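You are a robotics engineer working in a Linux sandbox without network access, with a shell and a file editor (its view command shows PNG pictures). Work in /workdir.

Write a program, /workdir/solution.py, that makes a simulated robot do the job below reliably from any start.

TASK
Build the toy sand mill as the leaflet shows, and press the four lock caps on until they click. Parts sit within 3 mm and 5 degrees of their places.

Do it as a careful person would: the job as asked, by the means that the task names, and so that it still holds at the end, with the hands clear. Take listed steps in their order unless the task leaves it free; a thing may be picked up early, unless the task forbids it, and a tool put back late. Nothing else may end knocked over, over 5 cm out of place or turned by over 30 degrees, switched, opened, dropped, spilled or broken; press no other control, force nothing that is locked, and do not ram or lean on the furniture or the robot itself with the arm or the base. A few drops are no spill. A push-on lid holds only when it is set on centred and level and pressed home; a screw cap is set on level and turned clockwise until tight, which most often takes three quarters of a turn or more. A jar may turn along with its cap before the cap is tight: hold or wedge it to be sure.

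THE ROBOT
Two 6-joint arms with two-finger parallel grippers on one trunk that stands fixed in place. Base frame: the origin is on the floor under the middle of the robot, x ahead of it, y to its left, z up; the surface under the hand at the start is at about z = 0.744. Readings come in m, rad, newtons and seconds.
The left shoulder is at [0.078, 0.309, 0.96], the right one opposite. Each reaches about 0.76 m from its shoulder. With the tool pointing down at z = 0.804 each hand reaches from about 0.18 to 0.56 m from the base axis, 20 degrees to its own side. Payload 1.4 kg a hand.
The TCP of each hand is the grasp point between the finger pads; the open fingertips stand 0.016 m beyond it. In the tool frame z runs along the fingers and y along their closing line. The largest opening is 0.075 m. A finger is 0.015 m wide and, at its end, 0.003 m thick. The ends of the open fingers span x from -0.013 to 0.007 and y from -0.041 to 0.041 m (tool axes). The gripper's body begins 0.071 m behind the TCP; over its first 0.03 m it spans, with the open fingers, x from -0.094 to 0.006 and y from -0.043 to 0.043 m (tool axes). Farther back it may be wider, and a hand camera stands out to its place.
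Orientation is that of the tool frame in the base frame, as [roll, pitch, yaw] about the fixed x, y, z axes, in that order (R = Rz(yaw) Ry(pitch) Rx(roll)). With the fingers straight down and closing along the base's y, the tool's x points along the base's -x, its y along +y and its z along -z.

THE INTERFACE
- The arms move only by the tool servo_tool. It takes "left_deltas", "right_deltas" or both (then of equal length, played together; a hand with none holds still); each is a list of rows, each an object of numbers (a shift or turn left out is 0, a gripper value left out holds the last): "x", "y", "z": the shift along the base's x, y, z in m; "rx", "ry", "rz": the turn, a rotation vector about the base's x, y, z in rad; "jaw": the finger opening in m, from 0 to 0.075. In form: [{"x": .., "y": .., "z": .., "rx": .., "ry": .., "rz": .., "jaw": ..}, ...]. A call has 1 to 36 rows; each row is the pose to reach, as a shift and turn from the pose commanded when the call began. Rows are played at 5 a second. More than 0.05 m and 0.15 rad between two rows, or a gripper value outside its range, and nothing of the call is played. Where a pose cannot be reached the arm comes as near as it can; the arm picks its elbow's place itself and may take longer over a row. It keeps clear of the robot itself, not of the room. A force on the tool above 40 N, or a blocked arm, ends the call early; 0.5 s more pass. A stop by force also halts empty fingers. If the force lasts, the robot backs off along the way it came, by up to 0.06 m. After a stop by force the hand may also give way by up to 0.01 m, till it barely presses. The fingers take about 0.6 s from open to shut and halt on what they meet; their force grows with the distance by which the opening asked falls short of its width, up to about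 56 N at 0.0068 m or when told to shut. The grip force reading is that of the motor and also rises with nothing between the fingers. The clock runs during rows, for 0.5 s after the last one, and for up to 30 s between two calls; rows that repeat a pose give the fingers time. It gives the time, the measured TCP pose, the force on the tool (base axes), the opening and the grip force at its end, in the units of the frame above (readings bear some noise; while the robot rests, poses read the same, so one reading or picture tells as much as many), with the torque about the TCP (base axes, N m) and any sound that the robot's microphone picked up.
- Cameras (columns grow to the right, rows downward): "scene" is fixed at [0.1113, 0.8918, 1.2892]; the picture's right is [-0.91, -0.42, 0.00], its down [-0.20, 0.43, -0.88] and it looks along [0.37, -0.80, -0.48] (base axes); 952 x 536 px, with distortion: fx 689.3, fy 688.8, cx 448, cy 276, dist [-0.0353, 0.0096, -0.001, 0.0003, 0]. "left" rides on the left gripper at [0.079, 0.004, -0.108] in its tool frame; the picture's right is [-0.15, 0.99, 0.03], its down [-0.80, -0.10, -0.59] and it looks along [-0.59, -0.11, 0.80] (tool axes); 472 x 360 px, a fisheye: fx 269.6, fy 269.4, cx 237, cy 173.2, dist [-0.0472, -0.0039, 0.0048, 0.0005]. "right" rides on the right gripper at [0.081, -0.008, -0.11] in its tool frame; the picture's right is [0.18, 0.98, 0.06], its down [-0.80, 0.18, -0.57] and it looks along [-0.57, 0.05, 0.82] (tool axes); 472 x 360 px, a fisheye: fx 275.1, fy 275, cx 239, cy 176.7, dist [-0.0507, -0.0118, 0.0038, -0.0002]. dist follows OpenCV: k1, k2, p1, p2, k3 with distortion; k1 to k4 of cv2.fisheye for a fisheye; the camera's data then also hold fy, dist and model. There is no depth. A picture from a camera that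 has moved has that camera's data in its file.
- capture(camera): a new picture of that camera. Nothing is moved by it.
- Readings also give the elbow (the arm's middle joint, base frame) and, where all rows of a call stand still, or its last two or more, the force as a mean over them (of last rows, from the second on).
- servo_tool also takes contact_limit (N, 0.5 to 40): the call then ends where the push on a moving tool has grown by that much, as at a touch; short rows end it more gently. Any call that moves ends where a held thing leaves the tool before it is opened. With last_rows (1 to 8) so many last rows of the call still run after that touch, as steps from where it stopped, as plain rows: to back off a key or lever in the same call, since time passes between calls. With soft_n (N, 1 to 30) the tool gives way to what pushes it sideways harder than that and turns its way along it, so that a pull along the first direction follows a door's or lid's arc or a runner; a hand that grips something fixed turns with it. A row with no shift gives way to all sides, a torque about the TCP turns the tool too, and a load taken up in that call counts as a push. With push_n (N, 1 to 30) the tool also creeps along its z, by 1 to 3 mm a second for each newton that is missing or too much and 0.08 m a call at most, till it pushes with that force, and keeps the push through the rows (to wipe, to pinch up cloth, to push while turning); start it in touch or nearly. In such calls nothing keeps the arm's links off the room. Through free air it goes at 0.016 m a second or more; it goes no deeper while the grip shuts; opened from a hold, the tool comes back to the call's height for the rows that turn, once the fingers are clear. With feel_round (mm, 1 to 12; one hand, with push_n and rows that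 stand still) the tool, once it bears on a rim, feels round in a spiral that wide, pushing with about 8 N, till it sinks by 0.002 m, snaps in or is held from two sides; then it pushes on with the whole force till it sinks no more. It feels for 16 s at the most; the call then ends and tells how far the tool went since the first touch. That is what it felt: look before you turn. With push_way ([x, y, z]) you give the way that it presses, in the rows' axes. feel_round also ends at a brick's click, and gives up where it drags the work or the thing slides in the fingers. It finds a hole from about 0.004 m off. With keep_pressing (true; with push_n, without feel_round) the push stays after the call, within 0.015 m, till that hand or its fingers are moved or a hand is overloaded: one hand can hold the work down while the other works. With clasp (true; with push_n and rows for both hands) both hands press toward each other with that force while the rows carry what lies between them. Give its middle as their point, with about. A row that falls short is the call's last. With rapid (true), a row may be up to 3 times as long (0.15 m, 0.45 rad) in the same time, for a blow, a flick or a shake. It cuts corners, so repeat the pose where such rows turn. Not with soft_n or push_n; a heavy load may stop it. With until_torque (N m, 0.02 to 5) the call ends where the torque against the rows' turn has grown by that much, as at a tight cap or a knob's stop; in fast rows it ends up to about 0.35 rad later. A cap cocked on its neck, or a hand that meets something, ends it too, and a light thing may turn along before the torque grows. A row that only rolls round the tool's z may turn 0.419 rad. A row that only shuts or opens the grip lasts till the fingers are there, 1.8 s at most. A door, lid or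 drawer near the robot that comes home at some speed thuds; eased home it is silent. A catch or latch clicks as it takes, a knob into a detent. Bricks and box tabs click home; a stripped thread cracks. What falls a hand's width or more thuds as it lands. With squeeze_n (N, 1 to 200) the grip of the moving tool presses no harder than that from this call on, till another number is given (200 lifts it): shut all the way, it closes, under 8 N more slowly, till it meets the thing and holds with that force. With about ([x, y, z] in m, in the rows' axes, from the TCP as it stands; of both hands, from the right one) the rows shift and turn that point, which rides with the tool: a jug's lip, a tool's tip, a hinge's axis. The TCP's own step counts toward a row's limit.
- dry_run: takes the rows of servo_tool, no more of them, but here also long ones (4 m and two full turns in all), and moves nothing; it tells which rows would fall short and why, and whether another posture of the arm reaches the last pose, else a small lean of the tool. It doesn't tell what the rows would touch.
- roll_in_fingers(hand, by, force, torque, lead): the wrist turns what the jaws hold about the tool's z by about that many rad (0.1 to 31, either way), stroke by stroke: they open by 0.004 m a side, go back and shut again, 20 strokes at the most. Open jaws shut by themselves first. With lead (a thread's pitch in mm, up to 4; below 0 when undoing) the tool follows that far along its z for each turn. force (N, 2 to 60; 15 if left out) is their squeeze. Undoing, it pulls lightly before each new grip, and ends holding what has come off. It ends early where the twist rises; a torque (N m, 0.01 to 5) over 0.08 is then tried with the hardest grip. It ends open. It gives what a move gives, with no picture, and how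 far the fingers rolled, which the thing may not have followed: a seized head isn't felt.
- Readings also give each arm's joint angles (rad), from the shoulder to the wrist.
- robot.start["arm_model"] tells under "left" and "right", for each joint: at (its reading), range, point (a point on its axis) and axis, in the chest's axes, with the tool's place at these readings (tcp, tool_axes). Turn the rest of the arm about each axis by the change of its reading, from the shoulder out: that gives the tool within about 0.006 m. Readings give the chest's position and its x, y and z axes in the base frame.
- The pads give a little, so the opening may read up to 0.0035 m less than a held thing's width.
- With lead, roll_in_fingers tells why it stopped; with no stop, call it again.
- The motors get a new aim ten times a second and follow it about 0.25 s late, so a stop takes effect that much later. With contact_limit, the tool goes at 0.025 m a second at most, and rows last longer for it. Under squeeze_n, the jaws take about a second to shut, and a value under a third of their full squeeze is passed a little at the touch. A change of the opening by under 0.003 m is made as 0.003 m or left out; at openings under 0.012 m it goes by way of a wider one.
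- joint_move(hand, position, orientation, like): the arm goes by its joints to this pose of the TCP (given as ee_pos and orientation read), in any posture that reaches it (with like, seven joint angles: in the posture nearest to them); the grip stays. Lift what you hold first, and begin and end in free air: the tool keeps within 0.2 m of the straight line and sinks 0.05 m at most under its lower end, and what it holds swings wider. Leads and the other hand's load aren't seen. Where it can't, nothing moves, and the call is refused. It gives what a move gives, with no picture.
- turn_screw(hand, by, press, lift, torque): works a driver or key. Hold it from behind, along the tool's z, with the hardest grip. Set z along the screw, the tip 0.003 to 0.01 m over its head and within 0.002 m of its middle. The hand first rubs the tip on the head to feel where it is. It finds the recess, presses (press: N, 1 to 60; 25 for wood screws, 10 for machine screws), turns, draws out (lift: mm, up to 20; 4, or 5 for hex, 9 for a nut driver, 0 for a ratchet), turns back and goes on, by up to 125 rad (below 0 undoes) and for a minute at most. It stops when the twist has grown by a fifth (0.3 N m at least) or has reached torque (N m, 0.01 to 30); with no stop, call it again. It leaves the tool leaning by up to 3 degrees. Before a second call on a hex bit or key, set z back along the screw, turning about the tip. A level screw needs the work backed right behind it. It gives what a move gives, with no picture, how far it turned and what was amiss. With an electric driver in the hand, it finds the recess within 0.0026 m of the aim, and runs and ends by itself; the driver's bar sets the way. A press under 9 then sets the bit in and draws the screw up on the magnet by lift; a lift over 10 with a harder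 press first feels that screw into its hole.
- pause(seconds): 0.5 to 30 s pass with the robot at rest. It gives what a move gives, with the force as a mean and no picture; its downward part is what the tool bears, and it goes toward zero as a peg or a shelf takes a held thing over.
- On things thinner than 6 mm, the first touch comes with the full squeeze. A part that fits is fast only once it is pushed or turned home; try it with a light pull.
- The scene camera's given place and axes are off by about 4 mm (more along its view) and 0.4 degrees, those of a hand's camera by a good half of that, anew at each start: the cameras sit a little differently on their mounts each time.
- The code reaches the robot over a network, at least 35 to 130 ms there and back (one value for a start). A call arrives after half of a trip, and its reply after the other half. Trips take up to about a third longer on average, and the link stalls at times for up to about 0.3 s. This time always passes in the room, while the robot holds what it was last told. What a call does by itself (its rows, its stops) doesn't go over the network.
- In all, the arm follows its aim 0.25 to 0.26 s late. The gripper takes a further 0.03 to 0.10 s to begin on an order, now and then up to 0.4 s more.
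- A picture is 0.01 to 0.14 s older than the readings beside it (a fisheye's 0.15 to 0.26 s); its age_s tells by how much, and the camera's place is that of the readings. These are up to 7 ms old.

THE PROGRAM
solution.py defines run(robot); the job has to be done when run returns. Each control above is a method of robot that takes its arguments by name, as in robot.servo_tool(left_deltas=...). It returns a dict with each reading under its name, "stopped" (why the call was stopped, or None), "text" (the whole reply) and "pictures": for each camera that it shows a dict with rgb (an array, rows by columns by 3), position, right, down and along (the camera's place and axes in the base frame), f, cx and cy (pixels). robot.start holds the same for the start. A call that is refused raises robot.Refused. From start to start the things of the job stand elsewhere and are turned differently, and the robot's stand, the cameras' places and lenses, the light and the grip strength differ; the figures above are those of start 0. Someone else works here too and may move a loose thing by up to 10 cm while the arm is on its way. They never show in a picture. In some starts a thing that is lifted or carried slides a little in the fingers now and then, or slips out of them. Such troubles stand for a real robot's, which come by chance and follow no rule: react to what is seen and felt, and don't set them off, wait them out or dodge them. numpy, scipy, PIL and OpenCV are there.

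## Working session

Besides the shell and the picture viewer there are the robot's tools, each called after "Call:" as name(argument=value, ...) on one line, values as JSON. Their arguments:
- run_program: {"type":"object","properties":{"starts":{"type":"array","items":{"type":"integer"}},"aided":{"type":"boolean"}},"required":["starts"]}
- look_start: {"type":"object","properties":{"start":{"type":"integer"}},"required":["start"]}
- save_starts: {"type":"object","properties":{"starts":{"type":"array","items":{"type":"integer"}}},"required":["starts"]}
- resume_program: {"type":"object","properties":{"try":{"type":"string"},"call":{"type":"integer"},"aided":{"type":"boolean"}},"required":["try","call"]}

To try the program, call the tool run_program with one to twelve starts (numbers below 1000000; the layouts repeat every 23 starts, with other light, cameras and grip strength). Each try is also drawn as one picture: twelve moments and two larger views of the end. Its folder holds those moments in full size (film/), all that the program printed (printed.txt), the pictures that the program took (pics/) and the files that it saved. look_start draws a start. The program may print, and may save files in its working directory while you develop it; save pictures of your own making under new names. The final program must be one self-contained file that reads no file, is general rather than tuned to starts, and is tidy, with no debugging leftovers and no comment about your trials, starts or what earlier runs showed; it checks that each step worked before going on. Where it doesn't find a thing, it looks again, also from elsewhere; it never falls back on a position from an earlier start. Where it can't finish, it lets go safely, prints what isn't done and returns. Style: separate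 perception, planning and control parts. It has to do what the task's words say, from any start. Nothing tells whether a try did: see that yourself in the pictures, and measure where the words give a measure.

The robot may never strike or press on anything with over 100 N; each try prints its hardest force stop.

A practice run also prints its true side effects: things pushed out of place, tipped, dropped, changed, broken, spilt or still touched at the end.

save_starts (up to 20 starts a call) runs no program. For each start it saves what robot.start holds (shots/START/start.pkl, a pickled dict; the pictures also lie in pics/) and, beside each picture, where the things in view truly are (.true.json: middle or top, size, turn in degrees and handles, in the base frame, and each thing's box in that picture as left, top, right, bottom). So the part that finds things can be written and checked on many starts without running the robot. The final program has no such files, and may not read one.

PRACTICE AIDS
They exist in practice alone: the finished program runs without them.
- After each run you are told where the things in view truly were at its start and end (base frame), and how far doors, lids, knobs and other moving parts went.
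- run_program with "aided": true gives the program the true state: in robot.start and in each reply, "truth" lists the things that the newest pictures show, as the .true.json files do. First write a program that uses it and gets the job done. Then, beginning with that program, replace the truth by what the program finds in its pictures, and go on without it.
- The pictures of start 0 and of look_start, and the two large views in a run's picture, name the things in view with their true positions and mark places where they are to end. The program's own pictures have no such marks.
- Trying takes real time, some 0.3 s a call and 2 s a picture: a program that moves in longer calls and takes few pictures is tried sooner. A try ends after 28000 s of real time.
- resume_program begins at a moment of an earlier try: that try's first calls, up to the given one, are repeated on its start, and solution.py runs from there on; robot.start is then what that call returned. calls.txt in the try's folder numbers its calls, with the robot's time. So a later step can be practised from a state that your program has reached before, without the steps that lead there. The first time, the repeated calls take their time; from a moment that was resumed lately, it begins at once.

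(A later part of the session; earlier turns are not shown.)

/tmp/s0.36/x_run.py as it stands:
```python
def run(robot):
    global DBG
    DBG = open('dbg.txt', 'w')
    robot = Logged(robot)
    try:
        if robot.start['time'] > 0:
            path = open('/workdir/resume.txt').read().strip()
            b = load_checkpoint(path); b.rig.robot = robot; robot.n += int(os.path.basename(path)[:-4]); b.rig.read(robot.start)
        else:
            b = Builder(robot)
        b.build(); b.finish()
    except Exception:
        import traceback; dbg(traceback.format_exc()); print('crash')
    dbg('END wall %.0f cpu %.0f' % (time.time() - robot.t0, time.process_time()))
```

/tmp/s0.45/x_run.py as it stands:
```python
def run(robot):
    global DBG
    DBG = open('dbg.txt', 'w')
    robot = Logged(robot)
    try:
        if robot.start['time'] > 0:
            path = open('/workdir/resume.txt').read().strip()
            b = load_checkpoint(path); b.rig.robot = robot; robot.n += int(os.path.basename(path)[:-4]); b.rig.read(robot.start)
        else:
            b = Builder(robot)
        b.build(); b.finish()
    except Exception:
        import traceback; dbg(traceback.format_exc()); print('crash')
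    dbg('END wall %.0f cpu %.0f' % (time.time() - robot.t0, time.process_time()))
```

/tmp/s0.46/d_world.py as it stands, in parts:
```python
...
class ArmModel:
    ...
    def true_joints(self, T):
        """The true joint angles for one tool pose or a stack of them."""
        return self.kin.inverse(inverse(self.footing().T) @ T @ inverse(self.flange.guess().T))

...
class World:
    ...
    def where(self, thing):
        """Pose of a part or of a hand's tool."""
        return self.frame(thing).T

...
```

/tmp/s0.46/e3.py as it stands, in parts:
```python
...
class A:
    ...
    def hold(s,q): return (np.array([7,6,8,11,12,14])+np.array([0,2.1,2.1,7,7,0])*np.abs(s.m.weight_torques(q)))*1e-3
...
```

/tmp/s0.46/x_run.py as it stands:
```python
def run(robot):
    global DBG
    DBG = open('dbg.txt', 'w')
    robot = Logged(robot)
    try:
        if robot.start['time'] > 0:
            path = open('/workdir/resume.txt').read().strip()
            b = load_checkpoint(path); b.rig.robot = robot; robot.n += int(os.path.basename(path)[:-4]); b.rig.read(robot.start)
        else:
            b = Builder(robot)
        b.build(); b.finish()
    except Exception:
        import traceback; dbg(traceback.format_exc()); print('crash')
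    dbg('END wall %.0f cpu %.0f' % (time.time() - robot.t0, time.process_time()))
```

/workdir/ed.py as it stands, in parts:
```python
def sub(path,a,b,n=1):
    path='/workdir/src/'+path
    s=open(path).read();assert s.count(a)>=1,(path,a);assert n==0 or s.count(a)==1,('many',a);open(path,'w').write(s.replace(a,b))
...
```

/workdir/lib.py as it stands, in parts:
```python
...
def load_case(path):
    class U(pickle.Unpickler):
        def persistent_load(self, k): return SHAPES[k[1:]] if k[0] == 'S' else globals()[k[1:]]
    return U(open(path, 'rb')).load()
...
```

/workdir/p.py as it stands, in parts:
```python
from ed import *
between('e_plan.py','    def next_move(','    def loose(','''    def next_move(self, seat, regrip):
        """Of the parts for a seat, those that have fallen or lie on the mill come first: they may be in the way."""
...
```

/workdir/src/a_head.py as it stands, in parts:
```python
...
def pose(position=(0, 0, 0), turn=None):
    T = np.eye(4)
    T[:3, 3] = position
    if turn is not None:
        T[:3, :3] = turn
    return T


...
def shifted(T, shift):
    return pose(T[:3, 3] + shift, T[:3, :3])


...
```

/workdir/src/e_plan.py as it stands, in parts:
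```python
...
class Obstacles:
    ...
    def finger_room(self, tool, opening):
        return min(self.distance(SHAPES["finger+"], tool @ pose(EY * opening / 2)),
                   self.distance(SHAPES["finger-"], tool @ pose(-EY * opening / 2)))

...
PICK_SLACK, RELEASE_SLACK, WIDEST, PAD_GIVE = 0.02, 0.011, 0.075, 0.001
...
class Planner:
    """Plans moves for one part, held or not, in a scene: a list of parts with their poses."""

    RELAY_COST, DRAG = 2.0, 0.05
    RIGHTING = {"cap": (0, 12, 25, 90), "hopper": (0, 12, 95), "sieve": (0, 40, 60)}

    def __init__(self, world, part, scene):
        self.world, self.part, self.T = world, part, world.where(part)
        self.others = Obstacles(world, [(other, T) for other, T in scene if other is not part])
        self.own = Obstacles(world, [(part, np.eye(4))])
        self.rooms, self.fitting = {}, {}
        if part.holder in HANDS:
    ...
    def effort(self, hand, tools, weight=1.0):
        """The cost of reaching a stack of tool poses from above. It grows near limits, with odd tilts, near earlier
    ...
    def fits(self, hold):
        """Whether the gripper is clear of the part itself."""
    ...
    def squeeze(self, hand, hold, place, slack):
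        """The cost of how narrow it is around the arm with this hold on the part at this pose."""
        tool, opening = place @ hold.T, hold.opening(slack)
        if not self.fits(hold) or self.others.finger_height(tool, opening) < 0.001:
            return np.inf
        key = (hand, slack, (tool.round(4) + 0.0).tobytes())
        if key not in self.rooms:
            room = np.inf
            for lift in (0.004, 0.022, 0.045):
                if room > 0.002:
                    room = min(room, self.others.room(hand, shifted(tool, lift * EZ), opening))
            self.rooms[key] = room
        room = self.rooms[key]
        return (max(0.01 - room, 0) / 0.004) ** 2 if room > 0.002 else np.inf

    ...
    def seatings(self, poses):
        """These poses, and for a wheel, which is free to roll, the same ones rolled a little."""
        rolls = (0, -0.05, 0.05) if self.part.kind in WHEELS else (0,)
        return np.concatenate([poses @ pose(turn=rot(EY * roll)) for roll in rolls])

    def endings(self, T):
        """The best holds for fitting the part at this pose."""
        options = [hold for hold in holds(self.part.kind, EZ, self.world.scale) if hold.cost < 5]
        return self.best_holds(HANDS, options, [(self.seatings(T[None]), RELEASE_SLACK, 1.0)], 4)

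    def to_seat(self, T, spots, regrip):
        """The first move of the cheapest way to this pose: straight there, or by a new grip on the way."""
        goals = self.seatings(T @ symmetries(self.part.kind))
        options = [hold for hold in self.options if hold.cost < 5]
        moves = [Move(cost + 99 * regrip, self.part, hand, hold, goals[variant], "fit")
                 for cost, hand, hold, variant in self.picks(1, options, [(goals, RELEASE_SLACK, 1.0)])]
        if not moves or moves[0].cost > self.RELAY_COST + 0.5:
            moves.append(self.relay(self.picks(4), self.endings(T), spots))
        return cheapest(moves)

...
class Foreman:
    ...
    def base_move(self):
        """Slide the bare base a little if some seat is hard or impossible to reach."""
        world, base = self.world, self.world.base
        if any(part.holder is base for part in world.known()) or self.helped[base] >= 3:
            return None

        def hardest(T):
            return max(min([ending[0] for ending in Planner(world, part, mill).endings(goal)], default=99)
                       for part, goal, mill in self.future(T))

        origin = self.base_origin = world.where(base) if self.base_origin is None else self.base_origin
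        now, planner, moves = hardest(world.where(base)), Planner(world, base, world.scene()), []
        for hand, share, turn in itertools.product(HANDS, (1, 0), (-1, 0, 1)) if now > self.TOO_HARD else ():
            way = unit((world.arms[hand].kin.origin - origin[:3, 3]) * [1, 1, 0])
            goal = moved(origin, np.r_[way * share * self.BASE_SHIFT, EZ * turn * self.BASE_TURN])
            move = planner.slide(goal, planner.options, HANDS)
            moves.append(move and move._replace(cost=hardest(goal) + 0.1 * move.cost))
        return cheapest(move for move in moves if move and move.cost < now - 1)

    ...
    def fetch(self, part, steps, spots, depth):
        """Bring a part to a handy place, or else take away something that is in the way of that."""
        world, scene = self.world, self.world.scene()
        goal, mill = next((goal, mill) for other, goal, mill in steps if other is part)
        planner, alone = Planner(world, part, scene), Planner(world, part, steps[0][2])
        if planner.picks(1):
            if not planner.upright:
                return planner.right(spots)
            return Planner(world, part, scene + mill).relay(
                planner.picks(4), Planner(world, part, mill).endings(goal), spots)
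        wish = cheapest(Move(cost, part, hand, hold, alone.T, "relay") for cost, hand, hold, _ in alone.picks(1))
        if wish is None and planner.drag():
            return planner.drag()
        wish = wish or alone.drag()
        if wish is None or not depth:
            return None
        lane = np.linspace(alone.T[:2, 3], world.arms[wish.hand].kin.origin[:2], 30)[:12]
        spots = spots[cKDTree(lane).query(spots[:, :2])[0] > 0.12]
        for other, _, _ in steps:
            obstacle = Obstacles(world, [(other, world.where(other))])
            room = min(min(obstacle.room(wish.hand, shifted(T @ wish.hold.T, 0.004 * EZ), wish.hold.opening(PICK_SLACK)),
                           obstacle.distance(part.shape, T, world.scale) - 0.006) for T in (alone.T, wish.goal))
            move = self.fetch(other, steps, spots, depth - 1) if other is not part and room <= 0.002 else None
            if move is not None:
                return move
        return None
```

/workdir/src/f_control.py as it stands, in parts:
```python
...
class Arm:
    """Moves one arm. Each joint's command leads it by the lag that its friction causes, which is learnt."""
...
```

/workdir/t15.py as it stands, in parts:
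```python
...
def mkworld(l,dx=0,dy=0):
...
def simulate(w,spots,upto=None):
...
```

```bash
cd /workdir && python3 - <<'E'
from ed import *
sub('e_plan.py','''    def endings(self, T):
        """The best holds for fitting the part at this pose."""
''','''    def endings(self, poses):
        """The best holds for fitting the part at one of these poses."""
''')
sub('e_plan.py','[(self.seatings(T[None]), RELEASE_SLACK, 1.0)], 4)','[(poses, RELEASE_SLACK, 1.0)], 4)')
sub('e_plan.py','self.endings(T), spots))','self.endings(self.seatings(T[None])), spots))')
sub('e_plan.py','.endings(goal)','.endings(goal[None])',0)
sub('e_plan.py','move.cost < now - 1)','move.cost < now - 0.5)')
sub('e_plan.py','''        """The cost of how narrow it is around the arm with this hold on the part at this pose."""
        tool, opening = place @ hold.T, hold.opening(slack)
''','''        """The cost of how narrow it is around the arm with this hold on the part at this pose.
        To let go of a part, a very narrow place will do as a last resort."""
        tool, opening, least = place @ hold.T, hold.opening(slack), self.NARROW * (slack == PICK_SLACK)
''')
sub('e_plan.py','''                if room > 0.002:
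                    room = min(''','''                if room > least:
                    room = min(''')
sub('e_plan.py','''** 2 if room > 0.002 else np.inf''','''** 2 + 8 * (room <= self.NARROW) if room > least else np.inf''')
sub('e_plan.py','''    RELAY_COST, DRAG = 2.0, 0.05''','''    RELAY_COST, DRAG, NARROW = 2.0, 0.05, 0.002''')
sub('e_plan.py','''            move = self.fetch(other, steps, spots, depth - 1) if other is not part and room <= 0.002 else None
''','''            in_the_way = other is not part and room <= Planner.NARROW
            move = self.fetch(other, steps, spots, depth - 1) if in_the_way else None
''')
E
cat > t115.py <<'E'
from t15 import *
np.set_printoptions(precision=1,suppress=True,linewidth=200)
for d,h in (('052_start223','right'),('023_start153','left'),('033_start1097','right'))[int(sys.argv[1])::2]:
    ck=sorted(glob.glob('runs/'+d+'/ck/*.pkl'),key=lambda f:int(f.split('/')[-1][:-4]))
    w0=load_case(ck[5]).world;a0=w0.arms[h]
    for l in map(int,sys.argv[2:]):
        w,spots=mkworld(l,0.005)
        for a in w.arms.values(): w.x[a.terms]=w0.x[a0.terms];w.x[a.shift]=w0.x[a0.shift]
        t=time.time();out=simulate(w,spots)
        print(d,w0.x[a0.shift]*1000,l,'%.0fs'%(time.time()-t),' '.join(out),flush=True)
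E
(timeout 550 python3 t115.py 0 16 5 11 0 1 15 19 > /tmp/o1.txt 2>&1 & timeout 550 python3 t115.py 1 16 5 11 0 1 2 3 4 6 7 8 9 10 12 13 14 15 17 18 19 20 21 22 > /tmp/o2.txt 2>&1; wait); cat /tmp/o1.txt /tmp/o2.txt
```

```text
052_start223 [-11.9   2.4   4.5] 16 44s ba:R30~(3) de:R0p15~(13) sh:L20>(3) sh:R30(1) sh:L20>(3) sh:R30(0) bi:R30(2) ta:L45p2(5) ta:L30p2(3) sm:L20>(6) sm:R30(3) de:R55>(9) de:R38(1) ca:R30(1) ca:R30(1) ca:R38(2) ca:R45(3) ho:R38(1) si:R38(2)
052_start223 [-11.9   2.4   4.5] 5 38s ba:L20~(1) sh:L20(0) sh:L38p2(4) bi:R20>(4) bi:L20(1) ta:L20p2(3) ta:L30p2(3) sm:R20>(4) sm:L20(1) de:L20(0) ca:L20(1) ca:L30(1) ca:R50(3) ca:R38(2) ho:L30(0) si:L38(1)
052_start223 [-11.9   2.4   4.5] 11 17s ta:R38p2>(5) sh:R45p2>(4) sh:R30(0) short:NONE bi:R64>(9) bi:R20(1) ta:R20(0) ta:R20(1) sm:R30p8>(6) sm:R20(1) de:R30(0) ca:R30(1) ca:R38(2) ca:R20(1) ca:R20(1) ho:R30(1) si:R30(1)
052_start223 [-11.9   2.4   4.5] 0 16s sh:L20(0) sh:L30p2(3) bi:R45(4) ta:L20(1) ta:L20(1) sm:L10(1) de:R38(1) ca:L20(1) ca:L30(1) ca:R38(2) ca:R38(2) ho:L20(0) si:R38(2)
052_start223 [-11.9   2.4   4.5] 1 17s sh:L30(1) sh:L30p2(3) bi:R55>(6) bi:R20(1) ta:L30p2(3) ta:L20(0) sm:L38p8>(7) sm:R20(1) de:R30(0) ca:R20(1) ca:R20(1) ca:R38(2) ca:R30(2) ho:R55(3) si:R30(1)
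052_start223 [-11.9   2.4   4.5] 15 22s sh:L30p2(3) sh:L45p2>(5) sh:L30(0) bi:L20(1) ta:L20(0) ta:L50p2>(4) ta:L20(0) sm:R20>(4) sm:L30(2) de:R30(0) ca:L20(1) ca:L20(1) ca:R45(3) ca:L50(4) ho:R50(3) si:R38(1)
052_start223 [-11.9   2.4   4.5] 19 19s sh:L30(1) sh:L30p2(3) bi:L10(1) ta:L20(2) ta:L20p2(3) sm:L45p8>(8) sm:L20(2) de:L20(0) ca:R38(3) ca:R30(2) ca:R45(3) ca:R0>(4) ca:L20(1) ho:R45(2) si:R45(2)
033_start1097 [-9.8  1.1  2.8] 16 43s ba:R30~(3) de:R0p15~(13) sh:L20>(3) sh:R30(1) sh:L20>(3) sh:R30(0) bi:R30(2) ta:L45p2(5) ta:L30p2(3) sm:L20>(6) sm:R30(3) de:R55>(9) de:R38(1) ca:R30(1) ca:R30(1) ca:R38(2) ca:R45(3) ho:R38(1) si:R38(2)
033_start1097 [-9.8  1.1  2.8] 5 37s ba:L20~(1) sh:L20(0) sh:L38p2(4) bi:R20>(4) bi:L20(1) ta:L20p2(3) ta:L30p2(3) sm:R20>(4) sm:L20(1) de:L20(0) ca:L20(1) ca:L30(1) ca:R50(3) ca:R38(2) ho:L30(0) si:L38(1)
033_start1097 [-9.8  1.1  2.8] 11 16s ta:R38p2>(5) sh:R45p2>(4) sh:R30(0) short:NONE bi:R64>(9) bi:R20(1) ta:R20(0) ta:R20(1) sm:R30p8>(6) sm:R20(1) de:R30(0) ca:R30(1) ca:R38(2) ca:R20(1) ca:R20(1) ho:R30(1) si:R30(1)
033_start1097 [-9.8  1.1  2.8] 0 15s sh:L20(0) sh:L30p2(3) bi:R45(4) ta:L20(1) ta:L20(1) sm:L10(1) de:R38(1) ca:L20(1) ca:L30(1) ca:R38(2) ca:R38(2) ho:L20(0) si:R38(2)
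033_start1097 [-9.8  1.1  2.8] 1 17s sh:L30(1) sh:L30p2(3) bi:R55>(6) bi:R20(1) ta:L30p2(3) ta:L20(0) sm:L38p8>(7) sm:R20(1) de:R30(0) ca:R20(1) ca:R20(1) ca:R38(2) ca:R30(2) ho:R55(3) si:R30(1)
033_start1097 [-9.8  1.1  2.8] 15 22s sh:L30p2(3) sh:L38p2(5) bi:L20(1) ta:L20(0) ta:L50p2>(4) ta:L20(0) sm:R20>(4) sm:L30(2) de:R30(0) ca:L20(1) ca:L20(1) ca:R45(3) ca:L50(4) ho:R50(3) si:R38(1)
033_start1097 [-9.8  1.1  2.8] 19 19s sh:L20(1) sh:L30p2(3) bi:L10(1) ta:L20(2) ta:L20p2(3) sm:L38p8>(8) sm:L20(2) de:L20(0) ca:R38(3) ca:R30(2) ca:R45(3) ca:R0>(4) ca:L20(1) ho:R45(2) si:R45(2)
023_start153 [-15.3   8.3   3. ] 16 45s ba:R30~(3) de:R0p15~(14) sh:L20>(3) sh:R30(1) sh:L20>(3) sh:R30(0) bi:R30(2) ta:L45p2(5) ta:L30p2(4) sm:L20>(6) sm:R30(3) de:R55>(9) de:R38(1) ca:R30(1) ca:R30(1) ca:R38(2) ca:R45(3) ho:R38(1) si:R38(2)
023_start153 [-15.3   8.3   3. ] 5 39s ba:L20~(1) sh:L20(0) sh:L45p2>(4) sh:L20(0) bi:R20>(4) bi:L20(1) ta:L20p2(3) ta:L30p2(3) sm:R20>(4) sm:L20(1) de:L20(0) ca:L20(1) ca:L30(1) ca:R50(3) ca:R38(2) ho:L30(0) si:L38(1)
023_start153 [-15.3   8.3   3. ] 11 16s ta:R38p2>(6) sh:R45p2>(4) sh:R30(0) short:NONE bi:R64>(9) bi:R20(1) ta:R20(0) ta:R20(2) sm:R30p8>(6) sm:R20(1) de:R30(0) ca:R30(1) ca:R38(2) ca:R20(1) ca:R20(1) ho:R30(1) si:R30(1)
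023_start153 [-15.3   8.3   3. ] 0 16s sh:L20(0) sh:L30p2(3) bi:R45(4) ta:L20(1) ta:L20(1) sm:L10(2) de:R38(1) ca:L20(1) ca:L30(2) ca:R38(2) ca:R38(2) ho:L20(0) si:R38(2)
023_start153 [-15.3   8.3   3. ] 1 17s sh:L30(1) sh:L30p2(3) bi:R55>(7) bi:R20(1) ta:L30p2(3) ta:L20(0) sm:L38p8>(7) sm:R20(1) de:R30(0) ca:R20(1) ca:R20(1) ca:R38(2) ca:R30(2) ho:R55(4) si:R30(1)
023_start153 [-15.3   8.3   3. ] 2 18s sh:L30p2(3) sh:L38p2(4) bi:L30(1) ta:L30p2(3) ta:L20(1) sm:L30(3) de:R20>(3) de:L30(1) ca:L38(3) ca:L30(1) ca:L38(2) ca:R45>(4) ca:L30(1) ho:L38(1) si:L38(1)
023_start153 [-15.3   8.3   3. ] 3 11s sh:L30(0) sh:L20p2(3) bi:R30(2) ta:L20(0) ta:L20(0) sm:R20>(4) sm:L30(2) de:R30(1) ca:L30(1) ca:L20(1) ca:L30(1) ca:L38(2) ho:L20(0) si:L30(0)
023_start153 [-15.3   8.3   3. ] 4 14s sh:L20(0) sh:L10(1) bi:L10(1) ta:L20(0) ta:L20(0) sm:L20(1) de:L45(2) ca:L20(1) ca:L20(1) ca:L30(1) ca:R20>(4) ca:L30(1) ho:L30(0) si:L30(1)
023_start153 [-15.3   8.3   3. ] 6 14s sh:L20(0) sh:L10(0) bi:L0(1) ta:L20(0) ta:L20(0) sm:L20(2) de:R38(1) ca:L30(1) ca:L20(1) ca:L20(1) ca:L30(1) ho:L20(0) si:R30(1)
023_start153 [-15.3   8.3   3. ] 7 15s sh:L10(1) sh:L30(2) bi:L20(1) ta:L20(0) ta:L20p2(3) sm:L10(1) de:L30(1) ca:L20(1) ca:L20(1) ca:L30(1) ca:L45(3) ho:L30(0) si:L30(1)
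023_start153 [-15.3   8.3   3. ] 8 13s sh:L10(1) sh:L30p2>(3) sh:L20(0) bi:R55p14>(10) bi:L10(1) ta:L20(0) ta:L20(0) sm:R45p8>(7) sm:L10(1) de:R30(0) ca:L30(1) ca:R30(1) ca:R20(1) ca:R30(1) ho:L20(0) si:R45(2)
023_start153 [-15.3   8.3   3. ] 9 17s sh:L20(0) sh:L30p2(3) bi:L30(2) ta:L20(0) ta:L20p2(3) sm:L30(2) de:R38(1) ca:L30(1) ca:L38(2) ca:R30(1) ca:R30(2) ho:L30(0) si:R50(3)
023_start153 [-15.3   8.3   3. ] 10 16s sh:L20(0) sh:L38p2(4) bi:L20(1) ta:L20p2(3) ta:L30p2(3) sm:R20>(4) sm:L20(1) de:R30(1) ca:L38(2) ca:R30(1) ca:L30(1) ca:R38(3) ho:R38(1) si:L38(1)
023_start153 [-15.3   8.3   3. ] 12 12s sh:L20(0) sh:L20p2(5) bi:R30(2) ta:L20(0) ta:L20(0) sm:R20(1) de:R20(0) ca:R20(1) ca:R30(1) ca:L30(1) ca:L38(2) ho:L20(0) si:R30(1)
023_start153 [-15.3   8.3   3. ] 13 14s sh:L20(0) sh:L20p2(3) bi:L30(1) ta:L20(0) ta:L20p2(3) sm:L10(1) de:L20(0) ca:L20(1) ca:L20(1) ca:L30(1) ca:L20(3) ho:L20(0) si:L20(0)
023_start153 [-15.3   8.3   3. ] 14 17s sh:L30(1) sh:L38p2(4) bi:L20(1) ta:L30p2(3) ta:L38p2>(4) ta:L20(0) sm:L30(2) de:L50(6) ca:L38(2) ca:L30(1) ca:L20(1) ca:L30(1) ho:R38>(3) ho:L30(0) si:R20>(3) si:L30(0)
023_start153 [-15.3   8.3   3. ] 15 23s sh:L30p2(3) sh:L45p2>(5) sh:L30(0) bi:L20(1) ta:L20(0) ta:L50p2>(4) ta:L20(0) sm:R20>(4) sm:L30(2) de:R30(0) ca:L20(1) ca:L20(1) ca:R45(3) ca:L50(4) ho:R50(3) si:R38(1)
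023_start153 [-15.3   8.3   3. ] 17 25s ca:R0p24~(21) ca:R0p13~(9) sh:L30(1) sh:L38(1) bi:R20(2) ta:L20(2) ta:L30p2>(3) ta:L20(0) sm:L20(1) de:R55(5) ca:R30(1) ca:R30(1) ca:L45(3) ca:R45(3) ho:R38(1) si:R38(2)
023_start153 [-15.3   8.3   3. ] 18 15s sh:L30(1) sh:L30p2(3) bi:L20(1) ta:L30p2(3) ta:L50p2>(4) ta:L20(0) sm:R45>(5) sm:L30(2) de:R45(2) ca:L38(2) ca:R38(2) ca:R38(2) ca:R20>(3) ca:L30(1) ho:L30(1) si:R45(2)
023_start153 [-15.3   8.3   3. ] 19 19s sh:L30(1) sh:L30p2(3) bi:L10(1) ta:L20(2) ta:L20p2(3) sm:L45p8>(8) sm:L20(2) de:L20(0) ca:R38(3) ca:R30(2) ca:R45(3) ca:R0>(4) ca:L20(1) ho:R45(2) si:R45(2)
023_start153 [-15.3   8.3   3. ] 20 23s sh:L10(0) sh:L30p2(3) bi:R20(1) ta:L20(0) ta:L45p2>(4) ta:L20(0) sm:L20(1) de:R20(0) ca:R30(1) ca:R30(2) ca:R38(2) ca:R45(3) ho:R20(0) si:R30(1)
023_start153 [-15.3   8.3   3. ] 21 13s sh:L20(0) sh:L30(1) bi:L10(1) ta:L20(1) ta:L20(1) sm:R20(2) de:L38(1) ca:R20(1) ca:R20(1) ca:R30(1) ca:L38(2) ho:R30(0) si:L20(1)
023_start153 [-15.3   8.3   3. ] 22 18s sh:L20(0) sh:L10(0) bi:R20(1) ta:L20(0) ta:L30p2(3) sm:L20(1) de:R20(0) ca:L20(1) ca:L20(1) ca:R30(1) ca:R38(2) ho:R30(0) si:R30(1)
```

```bash
cd /workdir && cat > t116.py <<'E'
from t15 import *
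np.set_printoptions(precision=2,suppress=True,linewidth=200)
w,spots=mkworld(11,0.005)
p=max((p for p in w.parts if p.kind=='short'),key=lambda p:w.where(p)[0,3])
P=Planner(w,p,[(w.base,w.where(w.base))]);a=w.arms['right']
for o in P.options:
    T=P.T@o.T;e=P.effort('right',T[None],.3)[0]
    if e<12 and abs(T[1,2]-.1)<.3:
        m=max(d for d in range(0,40) if P.effort('right',shifted(T,[d/1000,0,0])[None],.3)[0]<1e9)
        print('tilt %.0f yaw %.0f w %.0f cost %.0f effort %.1f margin %d'%(np.degrees(np.arccos(-T[2,2])),np.degrees(np.arctan2(T[1,2],T[0,2])),o.width*1000,o.cost,e,m),P.fits(o),[round(1000*float(P.own.finger_room(o.seated,o.opening(g))),1) for g in (.005,.011)],'sq %.1f'%P.squeeze('right',o,P.T,PICK_SLACK),'room %.1f'%(1000*P.others.room('right',T,.03)),a.true_joints(T))
E
python3 t116.py; sed -n 255,277p src/e_plan.py; grep -n "^[A-Z_, ]* = " src/b_shapes.py | cut -c1-170
```

```text
tilt 72 yaw -10 w 19 cost 2 effort 4.7 margin 3 True [1.3, 1.7] sq inf room -14.5 [ 0.09  1.52  0.59 -0.22  0.25  0.08]
tilt 76 yaw -10 w 19 cost 2 effort 3.2 margin 8 False [1.3, 1.3] sq inf room -24.5 [ 0.09  1.5   0.7  -0.37  0.26  0.07]
tilt 80 yaw -10 w 19 cost 2 effort 3.0 margin 12 False [0.8, 0.8] sq inf room -34.1 [ 0.09  1.51  0.75 -0.51  0.26  0.05]
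tilt 68 yaw 5 w 19 cost 2 effort 6.3 margin 0 True [2.4, 2.2] sq inf room -15.9 [ 0.02  1.52  0.52 -0.09 -0.06 -0.03]
tilt 72 yaw 5 w 19 cost 2 effort 3.2 margin 7 True [2.4, 1.9] sq inf room -18.5 [ 0.02  1.48  0.67 -0.27 -0.06 -0.02]
tilt 76 yaw 5 w 19 cost 2 effort 2.7 margin 12 True [2.5, 1.8] sq inf room -24.5 [ 0.02  1.47  0.76 -0.42 -0.07 -0.02]
tilt 80 yaw 5 w 19 cost 2 effort 2.7 margin 16 True [2.5, 1.7] sq inf room -34.1 [ 0.02  1.48  0.81 -0.55 -0.07 -0.01]
tilt 76 yaw 20 w 19 cost 2 effort 5.2 margin 3 True [2.5, 3.4] sq inf room -24.5 [-0.05  1.55  0.59 -0.3  -0.39 -0.1 ]
tilt 80 yaw 20 w 19 cost 2 effort 4.1 margin 6 True [2.5, 2.9] sq inf room -34.1 [-0.05  1.55  0.66 -0.45 -0.4  -0.07]
tilt 72 yaw -10 w 10 cost 12 effort 3.9 margin 5 True [2.5, 2.8] sq 1.6 room 5.0 [ 0.09  1.46  0.64 -0.2   0.25  0.08]
tilt 76 yaw -10 w 10 cost 12 effort 2.8 margin 11 True [2.5, 2.8] sq inf room -3.9 [ 0.09  1.44  0.74 -0.36  0.26  0.07]
tilt 80 yaw -10 w 10 cost 12 effort 2.8 margin 15 True [2.5, 2.8] sq inf room -13.5 [ 0.09  1.44  0.8  -0.5   0.26  0.05]
tilt 68 yaw 5 w 10 cost 12 effort 5.4 margin 1 True [1.7, 2.9] sq 1.9 room 0.8 [ 0.02  1.47  0.55 -0.06 -0.06 -0.03]
tilt 72 yaw 5 w 10 cost 12 effort 2.8 margin 9 True [2.0, 3.3] sq inf room -7.4 [ 0.02  1.42  0.71 -0.25 -0.06 -0.02]
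tilt 76 yaw 5 w 10 cost 12 effort 2.5 margin 15 True [2.2, 3.3] sq inf room -16.1 [ 0.02  1.41  0.8  -0.4  -0.07 -0.02]
tilt 80 yaw 5 w 10 cost 12 effort 2.6 margin 20 True [2.3, 3.4] sq inf room -17.6 [ 0.02  1.42  0.86 -0.53 -0.07 -0.01]
tilt 76 yaw 20 w 10 cost 12 effort 4.1 margin 5 True [1.8, 3.6] sq inf room -16.0 [-0.05  1.48  0.64 -0.29 -0.39 -0.1 ]
tilt 80 yaw 20 w 10 cost 12 effort 3.3 margin 10 True [2.0, 3.6] sq inf room -16.8 [-0.05  1.48  0.72 -0.44 -0.4  -0.07]

def hooks(kind, up, away, scale):
    """Ways to lay the flank of the shut fingers over an edge of a low part, with the tips pointing this way."""
    if up[2] > 0.9:
        edges = {"cap": [((CAP_HEIGHT - 4) * EZ + (CAP_RADIUS - 4) * away, 4)],
                 "sieve": [((KNOB_TOP - 1.5) * EZ + (KNOB_RADIUS - 1.5) * away, 1.5)],
                 "deck": [(COLLAR_TOP * EZ - (COLLAR_RADIUS - 2.5) * away, 0)]}.get(kind, [])
    elif kind in FRAMES:
        edges = [(np.array([x, 0, z]), POST_RADIUS) for x in (PIN_X, -PIN_X) for z in (8, POST_HEIGHT[kind] - 8)]
    else:
        edges = [(CAP_HEIGHT / 2 * EZ, CAP_RADIUS)] * (kind == "cap")
    found = []
    for (centre, radius), tilt, overlap, side in itertools.product(edges, TILTS[TILTS > 0.6], (10, 6, 3), (1, -1)):
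        R = tool_turn(unit(np.cross(up, away)), up, tilt)[0]
        T = pose((centre * scale - R @ [2.8 + 0.19 * overlap + radius, 0, TIP_LENGTH - overlap]) * MM,
                 R @ rot(EZ * side * math.pi / 2))
        found.append(Hold(T, 0.0, 15 * tilt + 2 * (10 - overlap), up, T))
    return found


class Planner:
    """Plans moves for one part, held or not, in a scene: a list of parts with their poses."""

7:PIN_X, PIN_Y, PIN_RADIUS, PIN_HEIGHT = 38.27, 34.45, 4.88, 13.5
8:PLATE_HEIGHT, POST_RADIUS = 11.3, 9.27
9:POST_HEIGHT = {"short": 55.6, "tall": 83.7}
10:BAR_TOP = {"short": 37.0, "tall": 47.5}
11:PADDLE_RADIUS, DRUM_RADIUS = {"big": 36.1, "small": 26.6}, {"big": 29.55, "small": 20.5}
12:DRUM_HALF, AXLE_RADIUS = 16.15, 3.9
13:DECK_THICKNESS, DECK_SINK, COLLAR_RADIUS, COLLAR_TOP = 5.0, 1.3, 23.6, 21.0
14:HOPPER_RADIUS, HOPPER_WALL, HOPPER_HEIGHT, LEDGE_HEIGHT = 35.8, 2.0, 52.6, 46.2
15:SPOUT_RADIUS, SPOUT_HEIGHT = 18.5, 10.2
16:SIEVE_RADIUS, KNOB_RADIUS, KNOB_TOP, CAP_RADIUS, CAP_HEIGHT = 32.67, 7.8, 22.4, 9.08, 15.2
17:TIP_LENGTH, TIP_HALF = 16.5, 6.5
18:BEAM_FRONT, BEAM_HALF, BEAM_FOOT, BEAM_TOP = 160, 440, 780, 860
19:KIT = {"base": 1, "tall": 2, "short": 2, "hopper": 1, "sieve": 1, "big": 1, "small": 1, "deck": 1, "cap": 4}
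20:NAMES = {"base": "mill base", "short": "short side frame", "tall": "tall side frame", "big": "big paddle wheel",
23:FRAMES, WHEELS, ROUND = ("short", "tall"), ("big", "small"), ("cap", "hopper", "sieve")
24:PINNED = FRAMES + ("deck", "cap")
25:LEANS = {kind: np.radians(angles) for kind, angles in {
28:CORNERS = [(1, 1), (1, -1), (-1, -1), (-1, 1)]
29:MM = 0.001
183:SHAPES = {
200:SIEVE_RESTS = ([pose(MM * spot) for spot in level(np.vstack([(0, 0), circle(0.8, 6)]), LEDGE_HEIGHT)]
```

```bash
cd /workdir
./mk.sh src/x_dbg.py src/x_run.py
```

```text
(no output)
```

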